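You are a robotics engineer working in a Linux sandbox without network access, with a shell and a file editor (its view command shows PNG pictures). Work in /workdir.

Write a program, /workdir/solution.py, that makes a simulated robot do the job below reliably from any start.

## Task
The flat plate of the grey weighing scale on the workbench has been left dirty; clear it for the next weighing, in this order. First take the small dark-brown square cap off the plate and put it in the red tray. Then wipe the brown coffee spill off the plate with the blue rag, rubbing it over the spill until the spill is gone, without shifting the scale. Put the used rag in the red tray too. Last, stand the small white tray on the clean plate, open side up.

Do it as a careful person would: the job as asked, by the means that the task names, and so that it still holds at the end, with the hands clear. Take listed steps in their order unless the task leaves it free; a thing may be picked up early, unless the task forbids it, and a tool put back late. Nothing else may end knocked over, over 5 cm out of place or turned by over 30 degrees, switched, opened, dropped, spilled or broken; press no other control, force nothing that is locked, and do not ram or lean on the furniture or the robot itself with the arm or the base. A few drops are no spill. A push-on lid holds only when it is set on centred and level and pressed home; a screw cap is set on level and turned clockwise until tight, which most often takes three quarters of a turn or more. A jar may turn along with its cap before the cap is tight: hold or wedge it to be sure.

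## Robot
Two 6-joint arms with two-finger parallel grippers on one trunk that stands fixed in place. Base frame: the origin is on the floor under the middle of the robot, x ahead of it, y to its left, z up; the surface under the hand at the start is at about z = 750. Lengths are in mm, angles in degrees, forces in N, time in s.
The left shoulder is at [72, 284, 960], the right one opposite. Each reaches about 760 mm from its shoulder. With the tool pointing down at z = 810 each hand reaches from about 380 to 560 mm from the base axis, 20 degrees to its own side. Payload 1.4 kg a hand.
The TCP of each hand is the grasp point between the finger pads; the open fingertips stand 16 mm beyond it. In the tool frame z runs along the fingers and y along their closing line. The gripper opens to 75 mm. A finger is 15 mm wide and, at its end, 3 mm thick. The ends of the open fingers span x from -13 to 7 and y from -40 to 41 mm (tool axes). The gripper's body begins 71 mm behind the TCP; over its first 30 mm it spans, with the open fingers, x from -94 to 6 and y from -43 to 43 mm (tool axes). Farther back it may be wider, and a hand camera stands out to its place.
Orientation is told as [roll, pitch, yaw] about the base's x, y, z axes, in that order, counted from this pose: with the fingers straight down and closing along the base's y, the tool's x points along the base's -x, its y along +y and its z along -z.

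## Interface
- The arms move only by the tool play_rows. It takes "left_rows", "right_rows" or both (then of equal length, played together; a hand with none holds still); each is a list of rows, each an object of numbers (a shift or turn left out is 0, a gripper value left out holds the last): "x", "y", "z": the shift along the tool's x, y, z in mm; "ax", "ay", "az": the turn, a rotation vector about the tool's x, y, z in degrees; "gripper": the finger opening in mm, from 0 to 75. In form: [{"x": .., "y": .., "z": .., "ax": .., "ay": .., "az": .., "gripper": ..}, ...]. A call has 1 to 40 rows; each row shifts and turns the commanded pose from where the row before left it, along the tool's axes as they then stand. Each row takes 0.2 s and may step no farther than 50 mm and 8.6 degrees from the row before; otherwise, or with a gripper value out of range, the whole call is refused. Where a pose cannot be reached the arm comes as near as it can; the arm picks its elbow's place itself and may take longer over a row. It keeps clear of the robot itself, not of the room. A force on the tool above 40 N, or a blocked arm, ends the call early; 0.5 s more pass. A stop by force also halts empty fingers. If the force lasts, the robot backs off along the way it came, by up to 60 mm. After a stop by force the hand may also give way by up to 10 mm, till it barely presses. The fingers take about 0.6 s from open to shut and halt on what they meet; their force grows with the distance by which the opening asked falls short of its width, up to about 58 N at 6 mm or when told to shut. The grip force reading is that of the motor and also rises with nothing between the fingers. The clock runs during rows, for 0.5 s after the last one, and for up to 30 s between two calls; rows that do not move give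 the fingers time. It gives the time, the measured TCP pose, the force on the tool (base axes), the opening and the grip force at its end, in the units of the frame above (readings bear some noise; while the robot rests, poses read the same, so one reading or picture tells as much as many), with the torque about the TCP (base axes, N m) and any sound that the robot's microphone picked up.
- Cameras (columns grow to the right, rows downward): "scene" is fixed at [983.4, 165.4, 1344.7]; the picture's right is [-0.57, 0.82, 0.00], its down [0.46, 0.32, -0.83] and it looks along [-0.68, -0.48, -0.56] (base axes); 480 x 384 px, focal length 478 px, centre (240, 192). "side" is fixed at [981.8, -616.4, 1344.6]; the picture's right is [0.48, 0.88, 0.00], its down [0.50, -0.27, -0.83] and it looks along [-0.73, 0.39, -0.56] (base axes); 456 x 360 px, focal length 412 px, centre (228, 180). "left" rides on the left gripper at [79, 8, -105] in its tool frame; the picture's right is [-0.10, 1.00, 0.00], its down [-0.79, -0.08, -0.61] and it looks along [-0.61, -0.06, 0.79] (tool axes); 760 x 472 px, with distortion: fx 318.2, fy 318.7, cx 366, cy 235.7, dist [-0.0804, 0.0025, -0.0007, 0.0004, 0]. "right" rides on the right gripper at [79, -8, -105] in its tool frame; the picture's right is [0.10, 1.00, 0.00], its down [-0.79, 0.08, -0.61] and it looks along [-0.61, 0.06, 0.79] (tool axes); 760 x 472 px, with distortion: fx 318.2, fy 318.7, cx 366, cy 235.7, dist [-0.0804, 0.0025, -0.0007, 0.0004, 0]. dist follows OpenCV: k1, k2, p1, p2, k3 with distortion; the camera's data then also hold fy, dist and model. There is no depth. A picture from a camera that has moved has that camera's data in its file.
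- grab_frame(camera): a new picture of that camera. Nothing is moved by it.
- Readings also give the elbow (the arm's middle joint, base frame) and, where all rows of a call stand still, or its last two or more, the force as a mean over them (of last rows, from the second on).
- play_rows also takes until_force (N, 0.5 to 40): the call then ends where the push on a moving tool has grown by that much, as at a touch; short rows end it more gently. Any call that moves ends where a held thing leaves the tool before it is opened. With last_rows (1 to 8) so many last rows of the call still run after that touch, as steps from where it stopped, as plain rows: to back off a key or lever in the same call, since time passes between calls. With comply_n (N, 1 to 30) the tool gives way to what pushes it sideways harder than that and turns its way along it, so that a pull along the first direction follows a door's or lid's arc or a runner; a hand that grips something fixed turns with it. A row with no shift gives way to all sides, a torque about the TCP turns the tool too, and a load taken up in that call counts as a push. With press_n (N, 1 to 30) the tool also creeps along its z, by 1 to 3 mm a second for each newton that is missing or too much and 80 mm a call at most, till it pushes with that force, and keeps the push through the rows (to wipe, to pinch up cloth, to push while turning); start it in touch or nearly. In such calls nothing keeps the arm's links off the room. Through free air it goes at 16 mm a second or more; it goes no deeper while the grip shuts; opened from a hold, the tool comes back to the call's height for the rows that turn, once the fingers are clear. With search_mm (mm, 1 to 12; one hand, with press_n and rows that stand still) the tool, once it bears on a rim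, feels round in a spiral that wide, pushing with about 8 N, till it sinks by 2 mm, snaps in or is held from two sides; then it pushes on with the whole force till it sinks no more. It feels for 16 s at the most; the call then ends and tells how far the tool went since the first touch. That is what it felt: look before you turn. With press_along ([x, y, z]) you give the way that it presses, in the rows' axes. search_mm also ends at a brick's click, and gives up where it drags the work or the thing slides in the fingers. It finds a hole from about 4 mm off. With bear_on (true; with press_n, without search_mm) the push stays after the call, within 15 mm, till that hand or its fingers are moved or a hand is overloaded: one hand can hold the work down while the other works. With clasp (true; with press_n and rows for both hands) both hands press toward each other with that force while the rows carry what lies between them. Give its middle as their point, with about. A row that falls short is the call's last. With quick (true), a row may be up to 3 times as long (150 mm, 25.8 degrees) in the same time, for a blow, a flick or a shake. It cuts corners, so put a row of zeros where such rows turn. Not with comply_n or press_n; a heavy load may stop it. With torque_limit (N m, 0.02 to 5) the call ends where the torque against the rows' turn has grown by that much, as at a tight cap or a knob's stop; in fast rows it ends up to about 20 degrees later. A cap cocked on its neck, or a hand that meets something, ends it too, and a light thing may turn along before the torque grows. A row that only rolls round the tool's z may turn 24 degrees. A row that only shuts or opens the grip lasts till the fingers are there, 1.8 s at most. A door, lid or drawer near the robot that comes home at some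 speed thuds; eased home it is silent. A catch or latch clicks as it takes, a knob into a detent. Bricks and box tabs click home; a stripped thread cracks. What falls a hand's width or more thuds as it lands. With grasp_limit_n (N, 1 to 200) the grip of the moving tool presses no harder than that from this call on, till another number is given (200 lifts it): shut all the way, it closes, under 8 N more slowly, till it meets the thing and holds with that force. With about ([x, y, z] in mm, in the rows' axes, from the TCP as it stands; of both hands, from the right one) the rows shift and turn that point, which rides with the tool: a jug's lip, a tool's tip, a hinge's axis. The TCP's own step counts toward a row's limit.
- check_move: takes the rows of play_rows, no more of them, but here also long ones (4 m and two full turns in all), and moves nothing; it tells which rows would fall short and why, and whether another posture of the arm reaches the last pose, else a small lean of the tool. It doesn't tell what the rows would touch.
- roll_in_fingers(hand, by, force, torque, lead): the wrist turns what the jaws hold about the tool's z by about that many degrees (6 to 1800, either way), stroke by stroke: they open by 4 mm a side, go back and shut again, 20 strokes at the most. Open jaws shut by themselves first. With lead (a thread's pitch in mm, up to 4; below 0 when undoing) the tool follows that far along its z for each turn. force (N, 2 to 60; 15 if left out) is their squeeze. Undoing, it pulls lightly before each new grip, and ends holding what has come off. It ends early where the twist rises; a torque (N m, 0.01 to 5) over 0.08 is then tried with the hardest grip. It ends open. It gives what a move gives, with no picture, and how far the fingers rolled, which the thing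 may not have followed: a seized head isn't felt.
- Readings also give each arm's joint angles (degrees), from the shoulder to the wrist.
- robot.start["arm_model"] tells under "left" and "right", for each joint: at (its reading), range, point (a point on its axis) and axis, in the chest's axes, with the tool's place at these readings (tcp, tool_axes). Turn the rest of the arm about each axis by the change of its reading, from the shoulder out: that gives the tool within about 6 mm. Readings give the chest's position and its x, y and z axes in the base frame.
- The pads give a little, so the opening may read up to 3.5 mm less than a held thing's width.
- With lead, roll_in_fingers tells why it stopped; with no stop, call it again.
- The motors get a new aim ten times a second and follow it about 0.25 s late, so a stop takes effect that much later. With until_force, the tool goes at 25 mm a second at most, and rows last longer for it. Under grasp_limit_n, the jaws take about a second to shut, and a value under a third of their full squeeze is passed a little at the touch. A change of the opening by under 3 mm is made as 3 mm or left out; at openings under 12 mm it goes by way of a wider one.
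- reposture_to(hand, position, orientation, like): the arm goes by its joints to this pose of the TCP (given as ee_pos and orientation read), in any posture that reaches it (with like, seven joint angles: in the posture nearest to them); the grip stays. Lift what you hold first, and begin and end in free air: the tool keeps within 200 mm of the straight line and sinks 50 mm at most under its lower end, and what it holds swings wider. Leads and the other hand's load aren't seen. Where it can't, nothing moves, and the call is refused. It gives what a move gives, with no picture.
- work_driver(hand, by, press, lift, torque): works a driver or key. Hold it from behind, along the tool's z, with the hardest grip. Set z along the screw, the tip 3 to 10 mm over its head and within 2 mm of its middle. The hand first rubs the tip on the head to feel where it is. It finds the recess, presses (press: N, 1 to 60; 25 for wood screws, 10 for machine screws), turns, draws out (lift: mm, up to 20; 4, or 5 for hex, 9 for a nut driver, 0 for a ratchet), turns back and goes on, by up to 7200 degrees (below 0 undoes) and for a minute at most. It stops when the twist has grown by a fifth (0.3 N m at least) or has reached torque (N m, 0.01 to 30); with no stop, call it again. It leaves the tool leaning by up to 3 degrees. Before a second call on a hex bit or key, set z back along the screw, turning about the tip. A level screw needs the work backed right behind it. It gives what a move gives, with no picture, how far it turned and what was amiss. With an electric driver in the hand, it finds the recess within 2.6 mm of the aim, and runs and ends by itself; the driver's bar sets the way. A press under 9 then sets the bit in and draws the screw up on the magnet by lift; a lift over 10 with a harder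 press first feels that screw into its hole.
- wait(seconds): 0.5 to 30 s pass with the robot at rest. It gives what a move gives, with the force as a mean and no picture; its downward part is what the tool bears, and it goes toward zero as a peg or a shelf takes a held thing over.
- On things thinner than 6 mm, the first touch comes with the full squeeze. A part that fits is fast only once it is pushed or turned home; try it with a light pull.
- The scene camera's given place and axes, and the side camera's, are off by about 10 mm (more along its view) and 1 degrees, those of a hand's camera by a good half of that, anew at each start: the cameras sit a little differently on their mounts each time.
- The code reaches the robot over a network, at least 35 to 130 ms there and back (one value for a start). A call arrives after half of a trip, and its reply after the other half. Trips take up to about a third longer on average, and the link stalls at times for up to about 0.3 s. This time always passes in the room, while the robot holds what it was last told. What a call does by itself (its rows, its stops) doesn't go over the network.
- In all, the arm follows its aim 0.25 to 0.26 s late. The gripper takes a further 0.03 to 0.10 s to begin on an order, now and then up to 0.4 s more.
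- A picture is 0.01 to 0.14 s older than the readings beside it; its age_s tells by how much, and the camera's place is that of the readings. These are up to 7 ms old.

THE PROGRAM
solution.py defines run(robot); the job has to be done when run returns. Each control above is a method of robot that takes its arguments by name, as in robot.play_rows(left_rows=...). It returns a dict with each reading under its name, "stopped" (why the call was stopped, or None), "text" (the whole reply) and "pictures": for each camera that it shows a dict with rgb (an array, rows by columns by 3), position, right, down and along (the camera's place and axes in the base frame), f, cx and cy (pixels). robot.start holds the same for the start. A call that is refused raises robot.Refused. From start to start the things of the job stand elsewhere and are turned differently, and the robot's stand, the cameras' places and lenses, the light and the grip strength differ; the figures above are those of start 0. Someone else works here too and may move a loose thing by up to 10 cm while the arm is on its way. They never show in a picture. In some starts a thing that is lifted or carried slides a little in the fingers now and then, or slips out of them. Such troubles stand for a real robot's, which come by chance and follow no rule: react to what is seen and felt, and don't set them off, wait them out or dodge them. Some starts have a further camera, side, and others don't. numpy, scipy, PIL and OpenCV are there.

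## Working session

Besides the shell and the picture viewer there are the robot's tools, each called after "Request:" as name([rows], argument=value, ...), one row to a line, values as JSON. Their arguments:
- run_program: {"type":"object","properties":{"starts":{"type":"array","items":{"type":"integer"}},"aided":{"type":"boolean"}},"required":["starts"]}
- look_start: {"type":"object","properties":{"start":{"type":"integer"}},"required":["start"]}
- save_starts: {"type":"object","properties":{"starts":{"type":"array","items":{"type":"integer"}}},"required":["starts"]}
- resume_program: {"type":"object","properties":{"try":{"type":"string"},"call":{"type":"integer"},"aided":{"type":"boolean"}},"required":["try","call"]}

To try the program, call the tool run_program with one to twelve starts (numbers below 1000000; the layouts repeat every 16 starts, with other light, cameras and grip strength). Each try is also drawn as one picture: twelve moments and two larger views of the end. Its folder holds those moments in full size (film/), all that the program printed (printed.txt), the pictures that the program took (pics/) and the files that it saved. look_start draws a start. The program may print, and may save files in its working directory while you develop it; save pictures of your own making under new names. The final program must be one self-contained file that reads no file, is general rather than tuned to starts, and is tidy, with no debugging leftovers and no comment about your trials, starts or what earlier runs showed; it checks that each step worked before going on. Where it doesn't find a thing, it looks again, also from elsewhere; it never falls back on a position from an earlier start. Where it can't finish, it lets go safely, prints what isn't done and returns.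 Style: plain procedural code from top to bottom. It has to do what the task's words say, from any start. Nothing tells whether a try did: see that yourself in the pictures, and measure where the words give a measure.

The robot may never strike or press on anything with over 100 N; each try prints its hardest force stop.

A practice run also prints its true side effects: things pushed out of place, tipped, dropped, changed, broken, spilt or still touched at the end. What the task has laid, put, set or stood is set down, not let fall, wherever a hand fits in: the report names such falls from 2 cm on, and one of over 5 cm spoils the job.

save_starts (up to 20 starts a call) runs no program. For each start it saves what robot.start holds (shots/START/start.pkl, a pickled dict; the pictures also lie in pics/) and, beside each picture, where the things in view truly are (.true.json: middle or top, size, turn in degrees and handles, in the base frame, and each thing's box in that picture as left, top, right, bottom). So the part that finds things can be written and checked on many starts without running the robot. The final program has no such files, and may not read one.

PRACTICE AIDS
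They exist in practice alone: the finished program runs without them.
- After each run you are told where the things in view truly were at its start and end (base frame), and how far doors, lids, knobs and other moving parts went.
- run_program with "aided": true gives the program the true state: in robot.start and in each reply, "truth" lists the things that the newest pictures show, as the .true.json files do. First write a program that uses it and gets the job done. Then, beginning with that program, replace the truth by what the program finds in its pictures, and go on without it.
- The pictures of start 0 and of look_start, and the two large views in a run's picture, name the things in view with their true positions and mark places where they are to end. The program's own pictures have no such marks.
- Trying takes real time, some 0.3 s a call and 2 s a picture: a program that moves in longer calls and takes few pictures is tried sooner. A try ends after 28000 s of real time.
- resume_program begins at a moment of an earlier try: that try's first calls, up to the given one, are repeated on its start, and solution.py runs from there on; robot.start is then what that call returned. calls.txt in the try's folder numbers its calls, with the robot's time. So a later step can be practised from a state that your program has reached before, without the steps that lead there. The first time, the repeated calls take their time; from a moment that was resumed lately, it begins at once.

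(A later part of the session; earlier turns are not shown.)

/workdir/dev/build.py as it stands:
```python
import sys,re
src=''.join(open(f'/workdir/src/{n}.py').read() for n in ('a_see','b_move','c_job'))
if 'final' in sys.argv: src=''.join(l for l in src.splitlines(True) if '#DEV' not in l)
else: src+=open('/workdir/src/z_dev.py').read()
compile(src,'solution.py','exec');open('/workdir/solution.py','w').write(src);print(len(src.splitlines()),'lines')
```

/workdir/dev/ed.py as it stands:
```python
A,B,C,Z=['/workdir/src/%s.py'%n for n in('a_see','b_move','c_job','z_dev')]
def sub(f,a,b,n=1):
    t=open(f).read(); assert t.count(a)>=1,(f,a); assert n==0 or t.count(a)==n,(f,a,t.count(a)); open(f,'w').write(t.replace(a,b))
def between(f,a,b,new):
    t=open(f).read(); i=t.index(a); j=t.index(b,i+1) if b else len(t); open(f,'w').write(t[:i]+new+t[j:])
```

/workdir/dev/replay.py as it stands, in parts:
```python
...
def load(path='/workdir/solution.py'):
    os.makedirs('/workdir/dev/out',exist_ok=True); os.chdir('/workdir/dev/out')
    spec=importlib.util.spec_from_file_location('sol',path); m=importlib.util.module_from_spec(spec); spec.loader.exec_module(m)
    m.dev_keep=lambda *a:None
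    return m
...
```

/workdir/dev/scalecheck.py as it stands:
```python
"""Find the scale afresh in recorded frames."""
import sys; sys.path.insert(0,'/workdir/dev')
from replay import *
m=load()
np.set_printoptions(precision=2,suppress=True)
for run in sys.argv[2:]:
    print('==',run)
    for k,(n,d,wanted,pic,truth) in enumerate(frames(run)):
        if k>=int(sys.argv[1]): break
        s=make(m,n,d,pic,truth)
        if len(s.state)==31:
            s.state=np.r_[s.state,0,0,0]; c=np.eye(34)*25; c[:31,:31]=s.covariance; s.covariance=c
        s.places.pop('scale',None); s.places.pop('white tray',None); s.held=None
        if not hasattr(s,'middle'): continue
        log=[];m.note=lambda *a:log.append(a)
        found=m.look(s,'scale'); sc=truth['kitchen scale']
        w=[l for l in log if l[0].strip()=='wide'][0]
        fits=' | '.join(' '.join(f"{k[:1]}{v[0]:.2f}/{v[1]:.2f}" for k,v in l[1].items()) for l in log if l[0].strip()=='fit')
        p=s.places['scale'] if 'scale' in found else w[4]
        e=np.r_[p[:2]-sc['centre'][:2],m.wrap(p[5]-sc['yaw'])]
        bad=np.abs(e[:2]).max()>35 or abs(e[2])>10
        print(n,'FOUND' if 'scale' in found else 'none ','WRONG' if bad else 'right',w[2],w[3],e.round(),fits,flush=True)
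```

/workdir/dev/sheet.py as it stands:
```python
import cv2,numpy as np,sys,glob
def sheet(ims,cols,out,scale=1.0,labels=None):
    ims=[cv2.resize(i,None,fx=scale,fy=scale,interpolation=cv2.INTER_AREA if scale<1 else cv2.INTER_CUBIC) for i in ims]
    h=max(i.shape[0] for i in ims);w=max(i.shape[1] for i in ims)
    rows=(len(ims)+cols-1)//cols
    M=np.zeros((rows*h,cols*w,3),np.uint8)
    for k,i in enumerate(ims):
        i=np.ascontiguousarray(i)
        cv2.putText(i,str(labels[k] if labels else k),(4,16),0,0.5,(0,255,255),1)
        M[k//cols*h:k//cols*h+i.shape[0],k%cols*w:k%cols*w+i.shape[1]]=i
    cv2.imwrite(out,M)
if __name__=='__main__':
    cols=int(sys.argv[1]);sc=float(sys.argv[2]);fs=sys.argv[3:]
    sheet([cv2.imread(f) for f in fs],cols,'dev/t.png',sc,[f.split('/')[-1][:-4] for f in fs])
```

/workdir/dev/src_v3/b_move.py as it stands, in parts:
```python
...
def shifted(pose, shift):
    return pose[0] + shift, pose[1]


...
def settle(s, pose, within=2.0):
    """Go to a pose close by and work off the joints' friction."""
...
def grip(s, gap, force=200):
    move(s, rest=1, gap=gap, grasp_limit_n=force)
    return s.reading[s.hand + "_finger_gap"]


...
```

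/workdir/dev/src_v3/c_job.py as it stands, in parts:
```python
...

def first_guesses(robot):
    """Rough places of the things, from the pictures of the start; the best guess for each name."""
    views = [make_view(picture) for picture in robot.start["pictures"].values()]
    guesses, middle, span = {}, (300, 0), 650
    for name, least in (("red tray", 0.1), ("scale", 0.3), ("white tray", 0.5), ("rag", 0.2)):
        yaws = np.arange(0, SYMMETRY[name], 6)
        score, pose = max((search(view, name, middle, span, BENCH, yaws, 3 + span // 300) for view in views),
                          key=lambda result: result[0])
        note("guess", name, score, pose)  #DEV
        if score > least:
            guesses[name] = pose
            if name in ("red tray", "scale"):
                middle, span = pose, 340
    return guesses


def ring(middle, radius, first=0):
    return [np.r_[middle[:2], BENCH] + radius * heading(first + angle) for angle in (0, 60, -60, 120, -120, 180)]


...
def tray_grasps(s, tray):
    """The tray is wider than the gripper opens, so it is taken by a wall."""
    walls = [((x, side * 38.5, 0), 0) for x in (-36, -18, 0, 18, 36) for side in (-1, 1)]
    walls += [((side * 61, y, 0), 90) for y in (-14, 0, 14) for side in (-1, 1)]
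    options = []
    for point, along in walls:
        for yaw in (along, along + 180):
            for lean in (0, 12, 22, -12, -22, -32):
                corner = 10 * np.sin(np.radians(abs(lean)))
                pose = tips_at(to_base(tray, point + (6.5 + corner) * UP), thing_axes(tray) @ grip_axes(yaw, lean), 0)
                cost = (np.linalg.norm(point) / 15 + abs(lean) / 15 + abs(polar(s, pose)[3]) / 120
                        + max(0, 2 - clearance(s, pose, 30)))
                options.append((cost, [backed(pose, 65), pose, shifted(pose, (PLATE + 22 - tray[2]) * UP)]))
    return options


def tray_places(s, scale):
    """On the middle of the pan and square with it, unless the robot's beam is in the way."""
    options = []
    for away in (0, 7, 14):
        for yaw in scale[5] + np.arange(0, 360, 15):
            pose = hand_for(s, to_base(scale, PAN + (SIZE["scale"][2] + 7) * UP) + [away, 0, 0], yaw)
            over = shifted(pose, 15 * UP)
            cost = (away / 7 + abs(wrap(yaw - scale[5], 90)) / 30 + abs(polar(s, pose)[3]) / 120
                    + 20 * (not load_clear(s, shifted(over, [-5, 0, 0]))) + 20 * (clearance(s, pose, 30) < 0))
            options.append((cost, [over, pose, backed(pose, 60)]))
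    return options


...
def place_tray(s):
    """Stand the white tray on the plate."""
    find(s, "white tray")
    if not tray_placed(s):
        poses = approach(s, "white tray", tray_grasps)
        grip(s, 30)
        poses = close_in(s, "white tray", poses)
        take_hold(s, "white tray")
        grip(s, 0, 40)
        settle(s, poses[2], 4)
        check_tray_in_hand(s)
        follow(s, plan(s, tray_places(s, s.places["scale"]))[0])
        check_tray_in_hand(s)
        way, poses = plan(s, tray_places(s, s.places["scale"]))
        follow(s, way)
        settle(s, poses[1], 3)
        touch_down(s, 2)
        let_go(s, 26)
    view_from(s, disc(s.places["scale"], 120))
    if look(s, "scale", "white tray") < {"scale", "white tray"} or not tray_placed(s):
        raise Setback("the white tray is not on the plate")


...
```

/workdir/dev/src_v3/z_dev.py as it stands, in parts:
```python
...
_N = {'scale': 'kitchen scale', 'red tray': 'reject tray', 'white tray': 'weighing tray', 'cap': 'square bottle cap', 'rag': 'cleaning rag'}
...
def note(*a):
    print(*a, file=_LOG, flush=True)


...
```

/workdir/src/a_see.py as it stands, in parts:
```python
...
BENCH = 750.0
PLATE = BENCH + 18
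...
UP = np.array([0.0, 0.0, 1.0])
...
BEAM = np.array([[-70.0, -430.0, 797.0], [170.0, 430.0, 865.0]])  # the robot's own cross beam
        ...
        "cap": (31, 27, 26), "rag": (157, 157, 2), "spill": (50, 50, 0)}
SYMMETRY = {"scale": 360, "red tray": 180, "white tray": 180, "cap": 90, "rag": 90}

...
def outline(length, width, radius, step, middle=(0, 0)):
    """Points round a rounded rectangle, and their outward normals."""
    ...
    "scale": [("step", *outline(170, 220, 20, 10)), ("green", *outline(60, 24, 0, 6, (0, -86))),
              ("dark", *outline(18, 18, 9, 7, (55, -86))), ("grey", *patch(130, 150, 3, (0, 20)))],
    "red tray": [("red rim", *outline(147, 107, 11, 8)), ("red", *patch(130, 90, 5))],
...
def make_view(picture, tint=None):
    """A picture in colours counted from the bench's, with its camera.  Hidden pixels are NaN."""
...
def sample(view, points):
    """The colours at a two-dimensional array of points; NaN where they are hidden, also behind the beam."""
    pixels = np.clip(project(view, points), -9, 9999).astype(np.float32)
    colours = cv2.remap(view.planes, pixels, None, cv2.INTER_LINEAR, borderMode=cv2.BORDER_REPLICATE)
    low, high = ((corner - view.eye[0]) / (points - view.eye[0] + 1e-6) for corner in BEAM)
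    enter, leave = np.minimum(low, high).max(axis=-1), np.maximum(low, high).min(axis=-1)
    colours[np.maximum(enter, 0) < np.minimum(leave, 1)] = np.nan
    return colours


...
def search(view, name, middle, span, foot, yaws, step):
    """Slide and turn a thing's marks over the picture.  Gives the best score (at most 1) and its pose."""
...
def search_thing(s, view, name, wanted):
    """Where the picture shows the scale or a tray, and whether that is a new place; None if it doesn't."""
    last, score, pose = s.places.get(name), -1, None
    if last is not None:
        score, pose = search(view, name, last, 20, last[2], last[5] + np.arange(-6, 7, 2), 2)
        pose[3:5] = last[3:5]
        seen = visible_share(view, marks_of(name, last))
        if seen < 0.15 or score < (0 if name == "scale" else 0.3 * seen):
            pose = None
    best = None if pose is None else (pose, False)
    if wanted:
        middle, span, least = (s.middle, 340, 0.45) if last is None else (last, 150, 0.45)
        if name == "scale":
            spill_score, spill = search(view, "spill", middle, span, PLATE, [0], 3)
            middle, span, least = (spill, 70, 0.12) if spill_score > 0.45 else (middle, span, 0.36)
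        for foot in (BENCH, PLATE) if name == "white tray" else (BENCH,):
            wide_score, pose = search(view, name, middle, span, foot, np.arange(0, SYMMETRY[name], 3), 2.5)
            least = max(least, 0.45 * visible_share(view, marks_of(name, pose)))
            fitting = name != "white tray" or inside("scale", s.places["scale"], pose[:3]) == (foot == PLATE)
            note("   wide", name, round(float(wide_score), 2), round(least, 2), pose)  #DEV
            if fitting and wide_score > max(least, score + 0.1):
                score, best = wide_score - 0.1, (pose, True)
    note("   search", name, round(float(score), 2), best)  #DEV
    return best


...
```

View /workdir/dev/t.png

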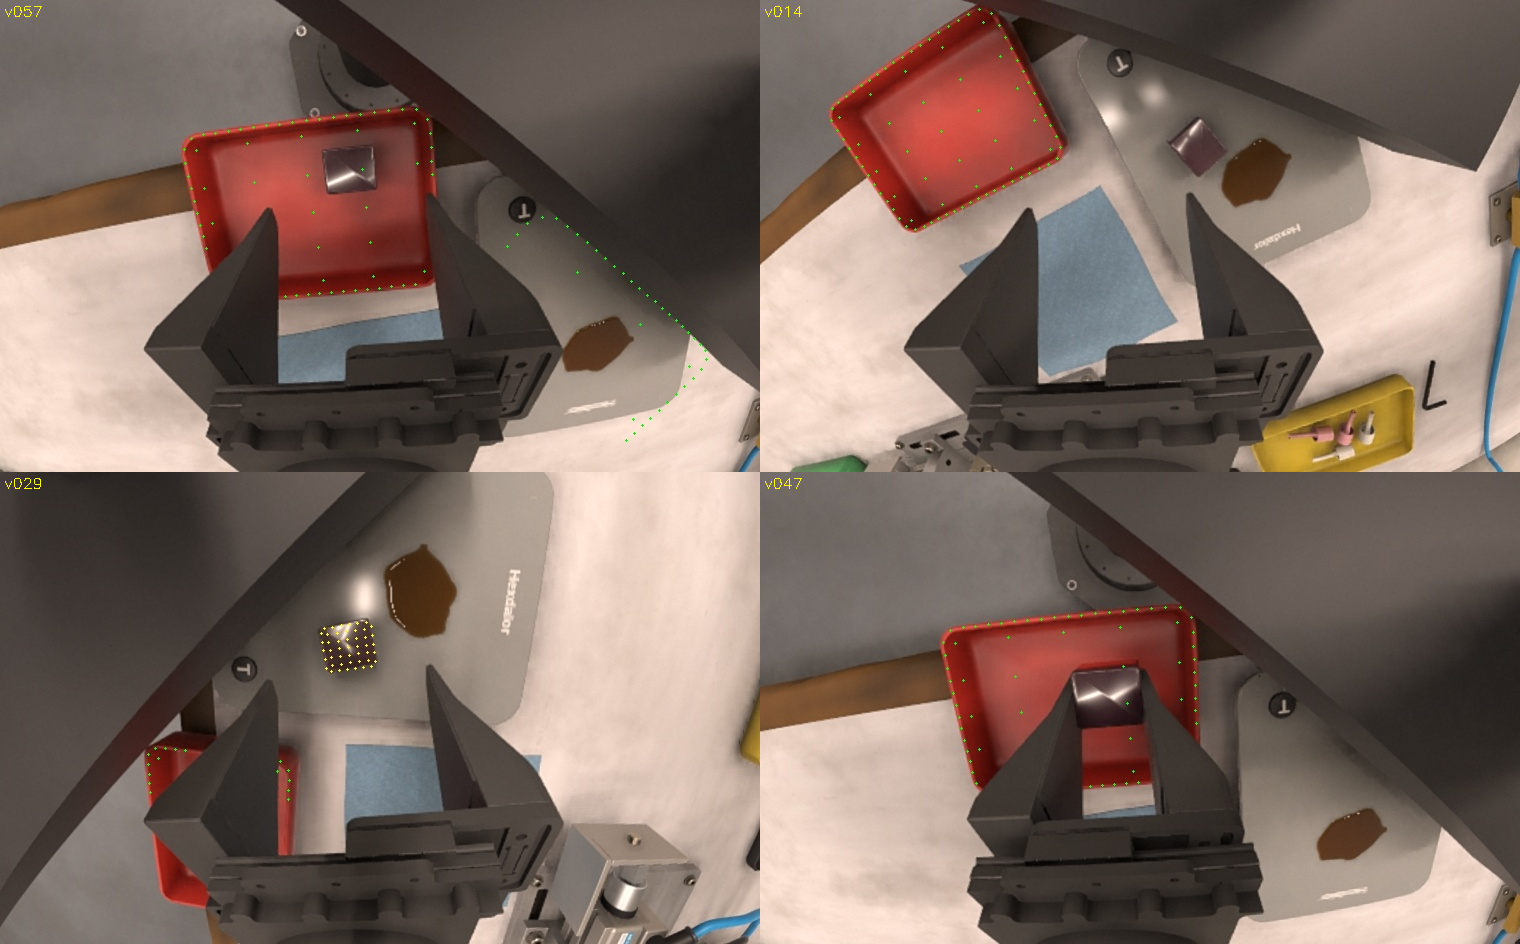

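```bash
cd /workdir && cat > dev/e1.py <<'EOF'
import sys; sys.path.insert(0,'dev')
from ed import *
sub(A,'''for corner in BEAM)''','''for corner in BEAM + [[-6], [6]])''')
sub(A,'''outline(18, 18, 9, 7, (55, -86))''','''outline(18, 18, 9, 3.5, (55, -86))''')
sub(A,'''least = max(least, 0.45 * visible''','''least = max(least, 0.4 * visible''')
EOF
python3 dev/e1.py && python3 dev/build.py && (python3 dev/scalecheck.py 18 013_start1 012_start1 > dev/o1.txt &  python3 dev/scalecheck.py 18 016_start17 010_start1 > dev/o2.txt; wait); cat dev/o1.txt dev/o2.txt
```

```text
1392 lines
== 013_start1
9 none  WRONG 0.14 0.36 [242. -15.  66.] r0.89/0.95
14 FOUND right 0.2 0.18 [19.  5. -3.] s0.31/0.40 r0.92/0.95
18 FOUND right 0.24 0.14 [19.  8. -0.] s0.29/0.31
19 FOUND right 0.27 0.13 [14.  5.  0.] s0.30/0.30
23 none  right 0.17 0.36 [17.  2. -3.] r0.76/0.84
24 none  right 0.17 0.36 [20.  2. -3.] r0.76/0.84
25 none  right 0.17 0.36 [20.  2. -3.] r0.74/0.84
29 FOUND right 0.2 0.18 [19. -7. -2.] s0.20/0.36 r0.15/0.23
35 FOUND right 0.24 0.15 [14.  3.  1.] s0.32/0.36
37 FOUND right 0.25 0.17 [17.  1. -0.] s0.29/0.35
40 FOUND right 0.27 0.18 [16.  0. -0.] s0.38/0.41 r0.15/0.16
47 FOUND right 0.2 0.14 [17.  2. -0.] s0.28/0.30 r0.71/0.71
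57 FOUND right 0.2 0.13 [16.  1. -1.] s0.23/0.25 r0.68/0.68
58 FOUND right 0.21 0.12 [15.  1. -0.] s0.23/0.25 r0.68/0.68
62 FOUND right 0.2 0.13 [13.  4. -0.] s0.25/0.29 r0.32/0.32
63 FOUND right 0.19 0.13 [10.  1.  0.] s0.25/0.29 r0.32/0.32
67 FOUND right 0.24 0.12 [11. -4.  1.] s0.28/0.28
72 FOUND right 0.21 0.12 [ 9. -1.  0.] s0.24/0.24
== 012_start1
9 none  WRONG 0.15 0.36 [292.  -2.  33.] r0.77/0.92
13 FOUND right 0.24 0.15 [10.  1. -1.] s0.31/0.36 r0.90/0.94
14 FOUND right 0.26 0.17 [10.  0.  0.] s0.31/0.36 r0.94/0.95
15 FOUND right 0.26 0.17 [10.  0.  0.] s0.31/0.36 r0.90/0.95
16 FOUND right 0.26 0.17 [10.  0.  0.] s0.32/0.36 r0.92/0.95
21 FOUND right 0.24 0.18 [11. -1. -1.] s0.26/0.36 r0.32/0.32
25 FOUND right 0.22 0.16 [10. -2.  1.] s0.27/0.33 r0.15/0.15
27 FOUND right 0.22 0.14 [10. -1.  1.] s0.23/0.30
30 FOUND right 0.27 0.15 [10. -1.  1.] s0.32/0.35 r0.13/0.13
36 FOUND right 0.23 0.15 [11. -0.  0.] s0.32/0.34 r0.74/0.81
46 FOUND right 0.26 0.14 [8. 3. 0.] s0.27/0.28 r0.84/0.84
47 FOUND right 0.21 0.14 [ 9. -1.  1.] s0.27/0.28 r0.84/0.84
51 FOUND right 0.2 0.13 [9. 0. 1.] s0.24/0.28 r0.31/0.31
52 FOUND right 0.19 0.12 [ 7. -1.  1.] s0.24/0.28 r0.31/0.31
56 FOUND right 0.15 0.12 [10.  0.  1.] s0.19/0.19
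57 FOUND WRONG 0.14 0.12 [42. -1. 90.] s0.18/0.18
62 none  right 0.21 0.36 [ 5. -5.  0.] r0.76/0.90
66 none  right 0.26 0.36 [13. -2.  0.] r0.74/0.79
== 016_start17
9 none  WRONG 0.11 0.36 [174. -92. 174.] r0.76/0.89
14 FOUND right 0.24 0.15 [ 9.  2. -1.] s0.36/0.37 r0.77/0.82
15 FOUND right 0.34 0.19 [11. -0. -0.] s0.37/0.39 r0.84/0.85
16 FOUND right 0.34 0.2 [11. -0. -0.] s0.37/0.39 r0.82/0.85
17 FOUND right 0.35 0.2 [11. -0. -0.] s0.37/0.39 r0.84/0.85
23 FOUND right 0.25 0.18 [11.  0. -1.] s0.31/0.36 r0.42/0.42
27 FOUND right 0.22 0.17 [13. -1. -1.] s0.29/0.35 r0.39/0.39
29 FOUND right 0.23 0.15 [10. -1.  0.] s0.27/0.33 r0.40/0.40
32 FOUND right 0.26 0.16 [11. -0.  0.] s0.31/0.36 r0.45/0.45
38 FOUND right 0.2 0.12 [13. -1. -1.] s0.27/0.29 r0.69/0.69
50 FOUND right 0.19 0.12 [ 8. -0. -0.] s0.23/0.25 r0.69/0.69
51 FOUND right 0.2 0.12 [ 8. -0.  0.] s0.24/0.25 r0.69/0.69
55 FOUND right 0.19 0.13 [7. 2. 1.] s0.24/0.25
56 FOUND right 0.21 0.12 [ 7. -0.  0.] s0.22/0.23
60 none  WRONG 0.14 0.36 [334.  77. -90.] r0.84/0.89
64 none  WRONG 0.14 0.36 [254.  -0.  66.] r0.65/0.74
66 none  WRONG 0.14 0.36 [ 234. -148.  174.] r0.50/0.58
76 none  WRONG 0.17 0.36 [ 259. -290.   90.] r0.87/0.94
== 010_start1
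```

```bash
cd /workdir && cat > dev/e1.py <<'EOF'
import sys; sys.path.insert(0,'dev')
from ed import *
sub(A,'''(spill, 70, 0.12)''','''(spill, 70, 0.17)''')
between(C,'''def first_guesses''','''def ring''','''def first_guesses(robot):
    """Rough places of the things, from the pictures of the start.  The spill gives away a half hidden scale."""
    views = [make_view(picture) for picture in robot.start["pictures"].values()]
    guesses, middle, span = {}, (300, 0), 650
    for name, least in (("red tray", 0.1), ("scale", 0.36), ("spill", 0.45), ("white tray", 0.5), ("rag", 0.2)):
        yaws, foot = np.arange(0, SYMMETRY[name], 6), PLATE if name == "spill" else BENCH
        score, pose = max((search(view, name, middle, span, foot, yaws, 3 + span // 300) for view in views),
                          key=lambda result: result[0])
        note("guess", name, score, pose)  #DEV
        if score > least:
            guesses.setdefault("scale" if name == "spill" else name, pose)
            middle, span = guesses.get("scale", pose), 340
    return guesses


''')
sub(A,'''"cap": 90, "rag": 90}''','''"cap": 90, "rag": 90, "spill": 1}''')
# carry the white tray higher
sub(C,'''shifted(pose, (PLATE + 22 - tray[2]) * UP)''','''shifted(pose, (PLATE + 30 - tray[2]) * UP)''')
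sub(C,'''            over = shifted(pose, 15 * UP)
''','''            over = shifted(pose, 20 * UP)
''')
EOF
python3 dev/e1.py && python3 dev/build.py && grep -n "=====\|move\|in hand" runs/016_start27/log.txt | sed 's/\[ */[/g; s/  */ /g' | cut -c1-200 | tail -32
```

```text
1391 lines
459: [155] 213.9 move [616.4 -311.3 827.2] [27.9 0.4 -32. -0.1] off F [-6.3, 1.5, -0.1] gap 29.8 0.1 
461: [156] 215.1 move [632.9 -304.9 798.1] [26.9 1. -31.7 -0.3] off [1.9 1.8 0.6] F [-7.0, -0.4, 0.4] gap 29.8 0.1 
472: [158] 216.9 move [652.7 -294.8 778.5] [25.5 -0.2 -32.2 0. ] off [-3.1 -1.5 -4.7] F [-3.3, -1.2, 1.3] gap 29.8 0.1 
473: [159] 217.7 move [653.2 -295.7 775.4] [25.5 -0.3 -32.8 0.1] off [-3.6 -0.6 -1.6] F [0.3, -0.5, 1.2] gap 29.8 0.1 
474: [160] 218.5 move [650.8 -296.4 771.9] [25.5 -0.1 -32.1 0. ] off [-1.2 0.1 1.9] F [4.5, -0.8, 0.3] gap 29.8 0.1 
484: [162] 219.8 move [650.9 -294.6 771.6] [25.2 0.5 -31.3 -0.2] off [1.4 -1.4 2.2] F [-4.6, 0.7, 0.4] gap 29.8 0.0 
485: [163] 220.8 move [651.1 -296.9 770.7] [24.9 0.3 -31.6 -0.1] off [1.2 0.8 3.2] F [-8.3, 1.0, 1.1] gap 29.8 0.1 
486: [164] 221.6 move [651. -295.4 771. ] [24.7 0.1 -32. -0. ] off [1.2 -0.6 2.9] F [-6.5, 0.1, -0.9] gap 29.8 0.1 
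487: [165] 222.4 move [651.5 -297.2 770.6] [24.8 0.1 -32. -0. ] off [0.8 1.1 3.2] F [-8.7, 0.4, 0.2] gap 29.8 0.0 
488: [166] 223.2 move [652.3 -295.4 775.2] [24.7 0.4 -31.6 -0.1] off [-0. -0.6 -1.4] F [-2.8, 1.0, -0.7] gap 29.8 0.0 
489: [167] 224.6 move [652.4 -295.8 776.2] [24.8 0.4 -31.5 -0.1] off F [1.7, 0.4, 0.1] gap 1.9 51.6 
490: [168] 225.8 move [647. -295.9 800.8] [24.7 0.7 -30.8 -0.2] off [5.3 -0.3 13.1] F [-0.2, -0.3, -2.3] gap 1.9 51.9 
491: [169] 226.6 move [652.9 -295.9 818.6] [24.8 0. -32.1 -0. ] off [-0.5 -0.2 -4.7] F [0.8, -0.3, -1.3] gap 1.9 51.7 
492: [170] 227.5 move [653.2 -294.9 818.8] [24.8 -0. -32.4 0. ] off [-0.9 -1.3 -4.9] F [9.1, -0.5, -1.5] gap 1.9 51.6 
493: [171] 228.3 move [654.4 -296.5 820.2] [24.8 0. -32.2 -0. ] off [-2. 0.3 -6.2] F [-3.5, 0.8, 0.0] gap 1.9 52.0 
494: [172] 229.1 move [649.2 -296.1 811. ] [24.7 0.2 -31.8 -0.1] off [3.1 0. 2.9] F [-6.3, 0.9, 0.0] gap 1.9 52.0 
498: in hand 43 45 [697.8 -341.4 786. 0. -0.1 115.1] [695.1 -339.8 785.2 0.1 0.5 114.2]
502: [175] 231.0 move [603.4 -292.6 817.1] [16.5 -1.3 -35.8 0.4] off [-18.6 2.7 -4.7] F [7.6, -1.3, -2.7] gap 1.9 51.8 
503: [176] 232.6 move [505.2 -283.1 802.8] [6.5 1.5 -27.8 -0.4] off [15.2 -2.2 11.1] F [6.4, -0.8, -2.7] gap 1.9 52.4 
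504: [177] 233.7 move [455.3 -280.4 819.3] [-2.3 -0. -32.3 0. ] off [0.5 -2. -4. ] F [5.4, -1.3, -2.2] gap 1.9 52.4 
510: in hand 39 45 [483.8 -341. 797.3 0.4 -0.5 88.5] [481.1 -338.2 798.2 -0.1 -0.2 87.7]
514: [180] 235.2 move [459.4 -284.9 819.4] [-1.4 0.3 -33.2 -0.1] off [-1.1 -1. -4.7] F [-1.3, 1.4, 1.5] gap 1.9 51.6 
515: [181] 236.3 move [459.3 -287.1 800.7] [-0.5 0.1 -32.8 -0. ] off [-1. 1.2 -1. ] F [0.7, 1.3, 0.1] gap 1.9 51.8 
516: [182] 238.1 move [465. -286.9 795.1] [-0.4 0.2 -34.1 -0. ] off F [0.8, 2.2, 3.7] gap 1.9 52.0 press 
517: [183] 239.0 move [463.9 -286.6 792.1] [-0.5 0.1 -33.6 -0. ] off F [-0.7, 0.3, 1.9] gap 26.0 0.1 
518: [184] 240.0 move [450.9 -287.1 806.6] [-0.4 0.1 -33.7 -0. ] off [-0.8 0.2 6.3] F [3.4, 0.0, -2.9] gap 26.0 0.2 
519: [185] 240.8 move [447.7 -287.1 812.2] [-0.5 0.1 -33.4 -0. ] off [2.3 0.1 0.7] F [2.7, 1.0, -2.4] gap 26.0 0.1 
520: [186] 242.0 move [428.1 -287.3 848.4] [-0.4 0.1 -33.7 -0. ] off [-0.1 -0.2 -2.1] F [4.3, -0.7, -1.1] gap 26.0 0.0 
521: [187] 243.2 move [426. -288.2 847.7] [-0.4 0.1 -33.3 -0. ] off F [1.8, 0.5, -1.4] gap 75.0 0.1 
524: [189] 245.9 move [372.3 -283.9 861.9] [36.1 -0.4 -5.6 0. ] off [1.4 -0.6 10. ] F [-3.4, -1.3, -0.2] gap 75.0 0.0 
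525: [190] 247.7 move [334.4 -275.3 885.2] [62.6 -0.2 13.6 -0. ] off [0.1 -7.5 4.8] F [0.9, 0.5, -0.2] gap 75.0 0.1 
526: [191] 248.5 move [330.8 -281.1 889.6] [63.3 0.4 15.1 0.1] off [3.6 -1.7 0.4] F [-3.7, 0.9, -1.4] gap 75.0 0.1 
```

```bash
cd /workdir && cat > dev/e1.py <<'EOF'
import sys; sys.path.insert(0,'dev')
from ed import *
sub(C,'''(PLATE + 30 - tray[2])''','''(PLATE + 28 - tray[2])''')
sub(C,'''        grip(s, 0, 40)
        settle(s, poses[2], 4)
''','''        grip(s, 0, 40)
        settle(s, poses[2], 8)
''')
EOF
python3 dev/e1.py && python3 dev/build.py && cat > dev/guesscheck.py <<'EOF'
import sys; sys.path.insert(0,'/workdir/dev')
from replay import *
import json,time
m=load(); m.note=lambda *a:None
def truth(s):
    T={}
    for f in glob.glob(f'/workdir/shots/{s}/pics/*.true.json'):
        for t in json.load(open(f))['things']: T[t['name']]=t
    return T
for s in map(int,sys.argv[1:]):
    d=pickle.load(open(f'/workdir/shots/{s}/start.pkl','rb'));T=truth(s)
    for drop in (0,1):
        if drop and 'side' not in d['pictures']: continue
        if drop: d['pictures'].pop('side')
        t0=time.time();g=m.first_guesses(SimpleNamespace(start=d))
        print(s,'noside' if drop else '      ',{k:int(np.linalg.norm(v[:2]-T[m._N[k]]['centre'][:2])) for k,v in g.items()},'%.1fs'%(time.time()-t0),flush=True)
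EOF
(python3 dev/guesscheck.py 1 17 33 49 65 81 0 2 > dev/o1.txt & python3 dev/guesscheck.py 3 4 7 10 13 18 25 26 > dev/o2.txt; wait); cat dev/o1.txt dev/o2.txt
```

```text
1391 lines
1        {'red tray': 13, 'scale': 40, 'rag': 27} 2.8s
1 noside {'red tray': 12, 'scale': 29, 'rag': 11} 2.0s
17        {'red tray': 8, 'scale': 32, 'white tray': 16, 'rag': 5} 2.9s
17 noside {'red tray': 2, 'scale': 30, 'white tray': 17, 'rag': 8} 2.1s
33        {'red tray': 12, 'scale': 35, 'white tray': 2, 'rag': 4} 2.7s
33 noside {'red tray': 2, 'scale': 38, 'white tray': 490, 'rag': 2} 2.1s
49        {'red tray': 13, 'scale': 9, 'white tray': 479, 'rag': 9} 2.7s
49 noside {'red tray': 6, 'scale': 63, 'rag': 12} 2.0s
65        {'red tray': 8, 'scale': 20, 'white tray': 17, 'rag': 22} 2.8s
65 noside {'red tray': 8, 'scale': 46, 'white tray': 491, 'rag': 22} 2.2s
81        {'red tray': 4, 'scale': 34, 'white tray': 12, 'rag': 6} 2.9s
81 noside {'red tray': 4, 'scale': 34, 'white tray': 12, 'rag': 22} 2.2s
0        {'red tray': 11, 'scale': 12, 'white tray': 22, 'rag': 8} 2.7s
0 noside {'red tray': 11, 'scale': 25, 'white tray': 22, 'rag': 39} 2.1s
2        {'red tray': 15, 'scale': 10, 'white tray': 13, 'rag': 18} 2.8s
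2 noside {'red tray': 15, 'scale': 10, 'white tray': 13, 'rag': 18} 2.2s
3        {'red tray': 7, 'scale': 14, 'white tray': 12, 'rag': 17} 2.6s
3 noside {'red tray': 20, 'scale': 20, 'rag': 8} 1.9s
4        {'red tray': 11, 'scale': 15, 'white tray': 18, 'rag': 6} 2.6s
4 noside {'red tray': 11, 'scale': 15, 'white tray': 1, 'rag': 6} 1.9s
7        {'red tray': 5, 'scale': 6, 'white tray': 21, 'rag': 32} 2.6s
7 noside {'red tray': 40, 'scale': 22, 'white tray': 23, 'rag': 33} 2.0s
10        {'red tray': 20, 'scale': 25, 'white tray': 4, 'rag': 13} 2.5s
10 noside {'red tray': 20, 'scale': 25, 'white tray': 4, 'rag': 21} 1.9s
13        {'red tray': 22, 'scale': 30, 'white tray': 30, 'rag': 38} 2.6s
13 noside {'red tray': 22, 'scale': 30, 'white tray': 30, 'rag': 38} 2.1s
18        {'red tray': 20, 'scale': 8, 'white tray': 12, 'rag': 22} 2.8s
18 noside {'red tray': 25, 'scale': 1, 'rag': 18} 2.1s
25        {'red tray': 7, 'scale': 15, 'white tray': 9, 'rag': 7} 2.8s
25 noside {'red tray': 7, 'scale': 15, 'white tray': 17, 'rag': 18} 2.1s
26        {'red tray': 25, 'scale': 19, 'white tray': 17, 'rag': 10} 2.8s
26 noside {'red tray': 25, 'scale': 19, 'white tray': 17, 'rag': 19} 2.1s
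```

```bash
cd /workdir && cat > dev/guesscheck2.py <<'EOF'
import sys; sys.path.insert(0,'/workdir/dev')
from replay import *
import json,time
m=load(); m.note=lambda *a:None
def truth(s):
    T={}
    for f in glob.glob(f'/workdir/shots/{s}/pics/*.true.json'):
        for t in json.load(open(f))['things']: T[t['name']]=t
    return T
for s in map(int,sys.argv[1:]):
    d=pickle.load(open(f'/workdir/shots/{s}/start.pkl','rb'));T=truth(s)
    o=[]
    for cam,p in d['pictures'].items():
        sc,pose=m.search(m.make_view(p),'white tray',T['kitchen scale']['centre'],340,750,np.arange(0,180,6),4)
        o.append('%s %.2f e%d (%d,%d)'%(cam,sc,np.linalg.norm(pose[:2]-T['weighing tray']['centre'][:2]),pose[0],pose[1]))
    print(s,o,flush=True)
EOF
(python3 dev/guesscheck2.py 1 17 33 49 65 81 0 2 > dev/o1.txt & python3 dev/guesscheck2.py 3 4 7 10 13 18 25 26 > dev/o2.txt; wait); cat dev/o1.txt dev/o2.txt; python3 dev/sheet.py 2 1.5 shots/49/pics/000_scene.png shots/33/pics/000_left.png shots/65/pics/000_left.png shots/49/pics/000_left.png
```

```text
1 ['scene 0.41 e13 (51,488)', 'right 0.29 e466 (515,424)', 'left 0.34 e480 (527,412)', 'side 0.30 e550 (379,56)']
17 ['scene 0.88 e17 (51,484)', 'right 0.30 e553 (355,36)', 'left 0.27 e312 (367,520)', 'side 0.41 e4 (59,500)']
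33 ['scene 0.38 e108 (-53,496)', 'right 0.48 e488 (531,392)', 'left 0.34 e476 (523,412)', 'side 0.91 e5 (55,496)']
49 ['scene 0.40 e116 (-61,496)', 'right 0.28 e554 (363,40)', 'left 0.24 e328 (335,672)', 'side 0.47 e484 (499,308)']
65 ['scene 0.33 e212 (-149,560)', 'right 0.45 e486 (531,400)', 'left 0.24 e275 (263,320)', 'side 0.69 e13 (43,496)']
81 ['scene 0.75 e13 (47,512)', 'right 0.32 e487 (531,396)', 'left 0.41 e487 (519,352)', 'side 0.35 e190 (223,412)']
0 ['scene 0.81 e24 (642,-348)', 'right 0.64 e45 (622,-316)', 'left 0.44 e252 (658,-84)', 'side 0.33 e104 (614,-244)']
2 ['scene 0.65 e15 (628,-392)', 'right 0.50 e21 (620,-384)', 'left 0.42 e320 (688,-92)', 'side 0.39 e185 (724,-252)']
3 ['scene 0.42 e155 (778,-296)', 'right 0.41 e415 (262,-536)', 'left 0.36 e259 (686,-88)', 'side 0.81 e15 (614,-340)']
4 ['scene 0.69 e3 (622,-240)', 'right 0.38 e231 (394,-272)', 'left 0.46 e169 (746,-120)', 'side 0.78 e21 (614,-256)']
7 ['scene 0.83 e24 (670,-404)', 'right 0.43 e308 (546,-660)', 'left 0.68 e276 (790,-128)', 'side 0.74 e5 (678,-376)']
10 ['scene 0.78 e5 (694,-280)', 'right 0.39 e510 (246,-524)', 'left 0.57 e231 (694,-44)', 'side 0.64 e2 (690,-276)']
13 ['scene 0.69 e30 (682,-304)', 'right 0.38 e284 (410,-284)', 'left 0.50 e209 (646,-72)', 'side 0.40 e4 (698,-276)']
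18 ['scene 0.37 e237 (432,-260)', 'right 0.50 e295 (356,-272)', 'left 0.51 e321 (692,-92)', 'side 0.89 e12 (632,-408)']
25 ['scene 0.76 e13 (642,-312)', 'right 0.48 e30 (622,-300)', 'left 0.43 e224 (430,-268)', 'side 0.75 e10 (662,-304)']
26 ['scene 0.57 e19 (674,-268)', 'right 0.37 e290 (402,-284)', 'left 0.40 e317 (570,-568)', 'side 0.52 e26 (714,-260)']
```

View /workdir/dev/t.png

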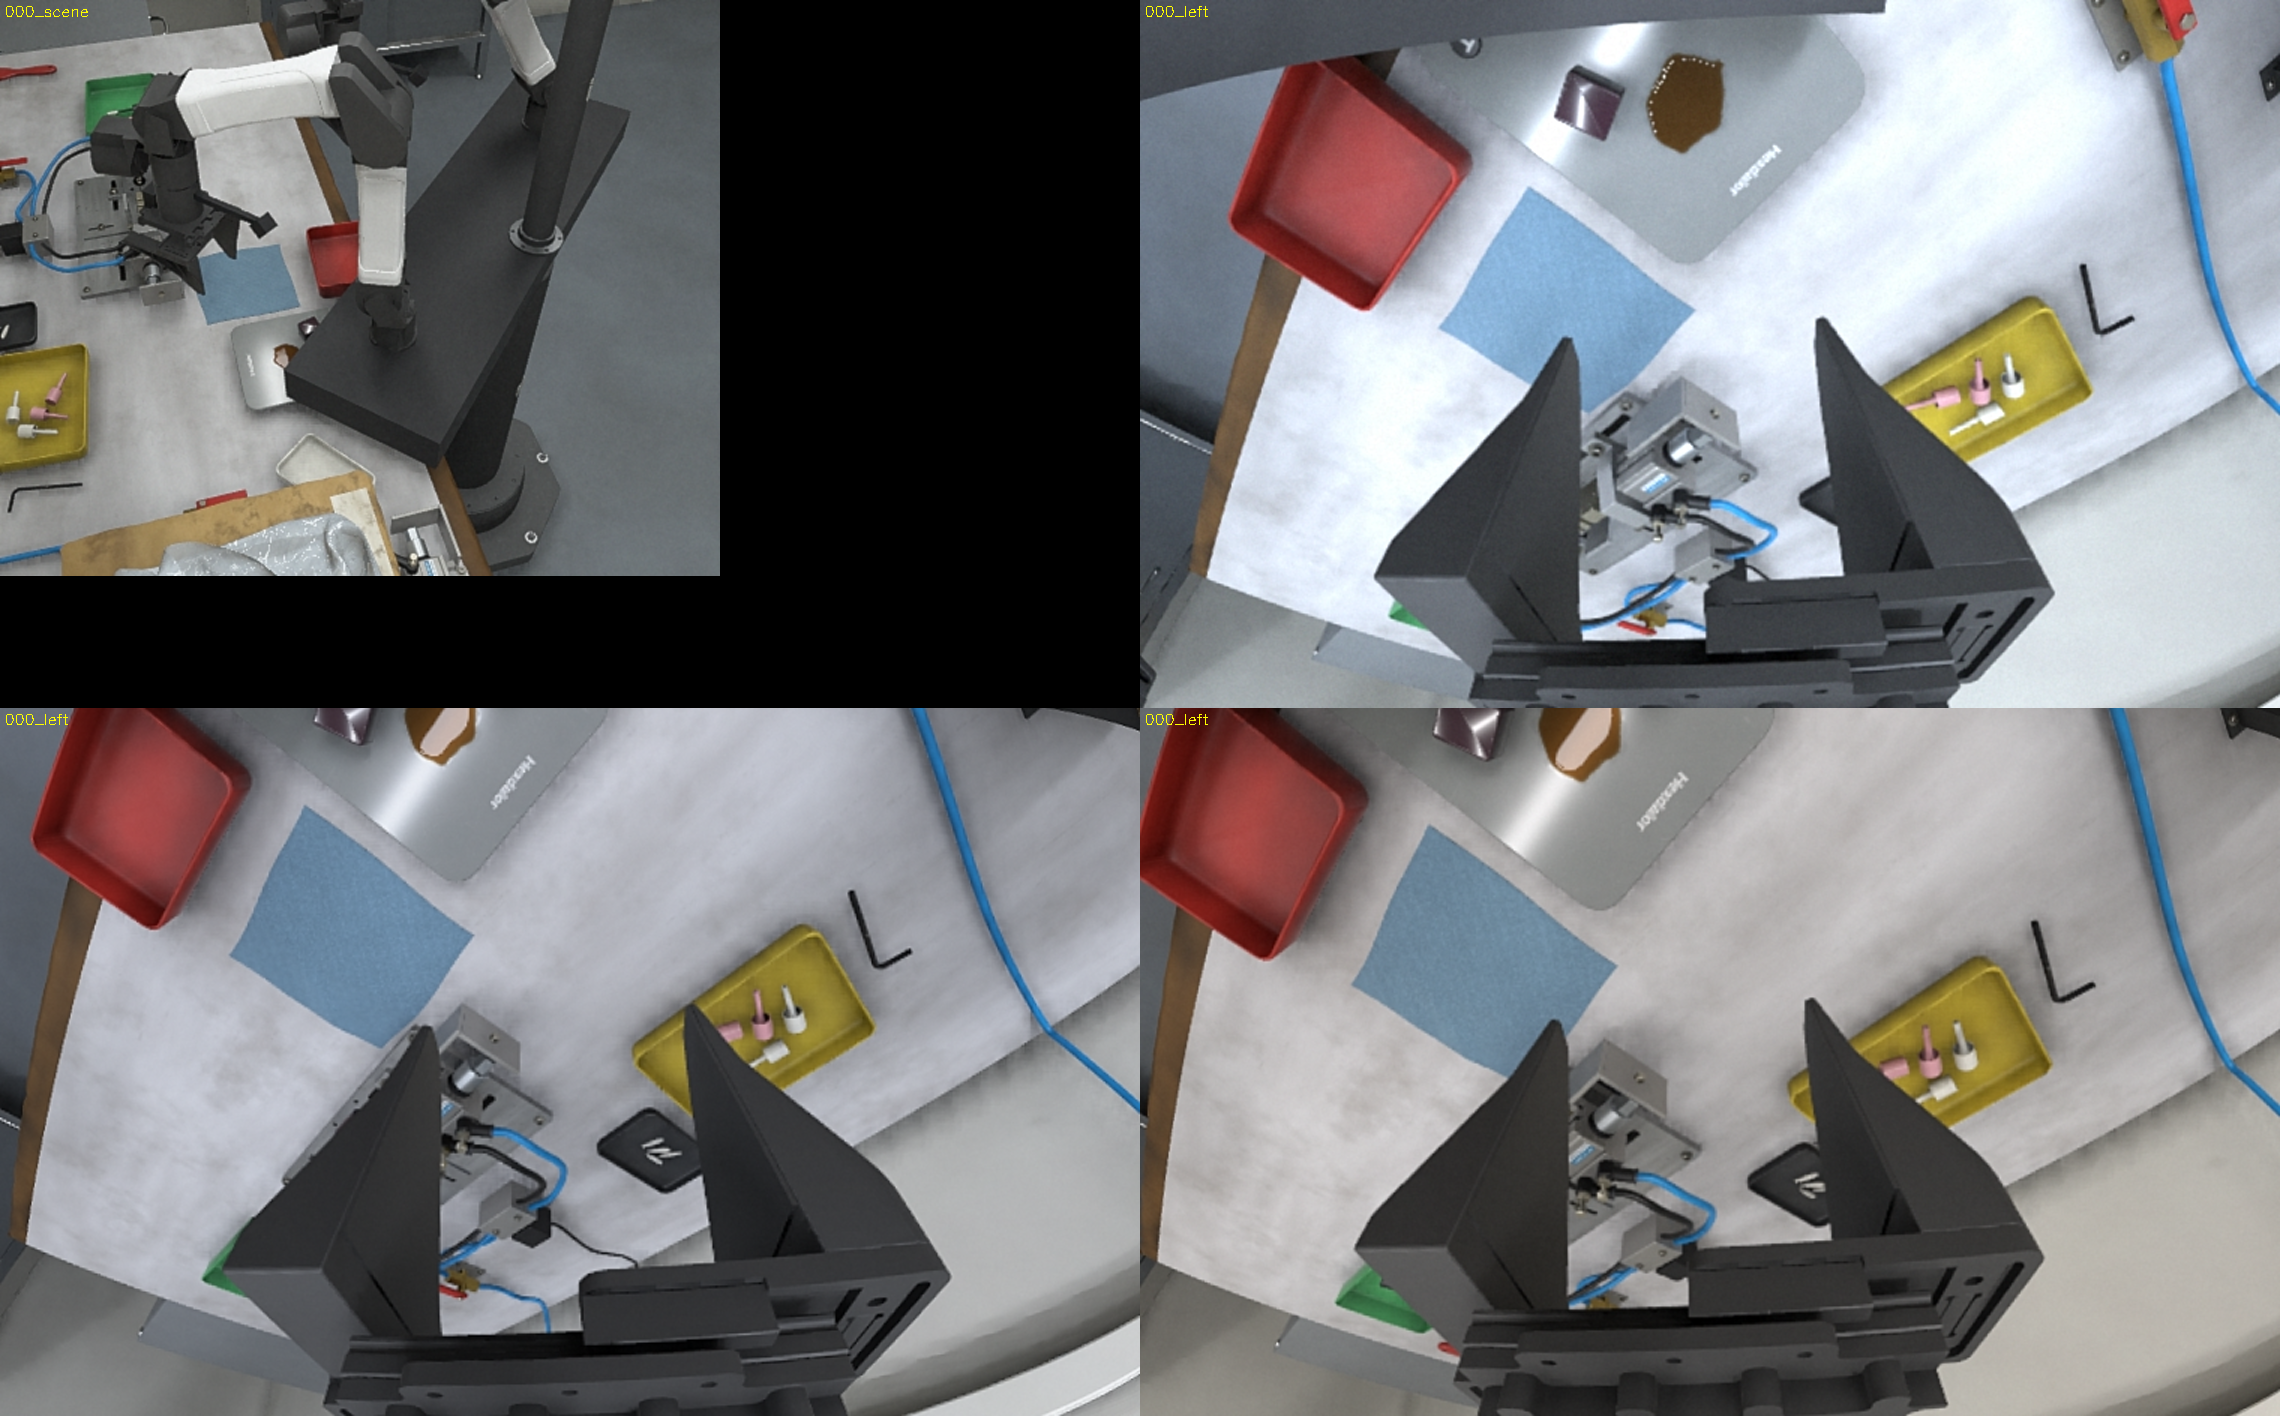

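```bash
cd /workdir && python3 - <<'EOF'
import sys; sys.path.insert(0,'dev')
from ed import *
sub(C,'''("white tray", 0.5)''','''("white tray", 0.6)''')
EOF
python3 dev/build.py
```

```text
1391 lines
```

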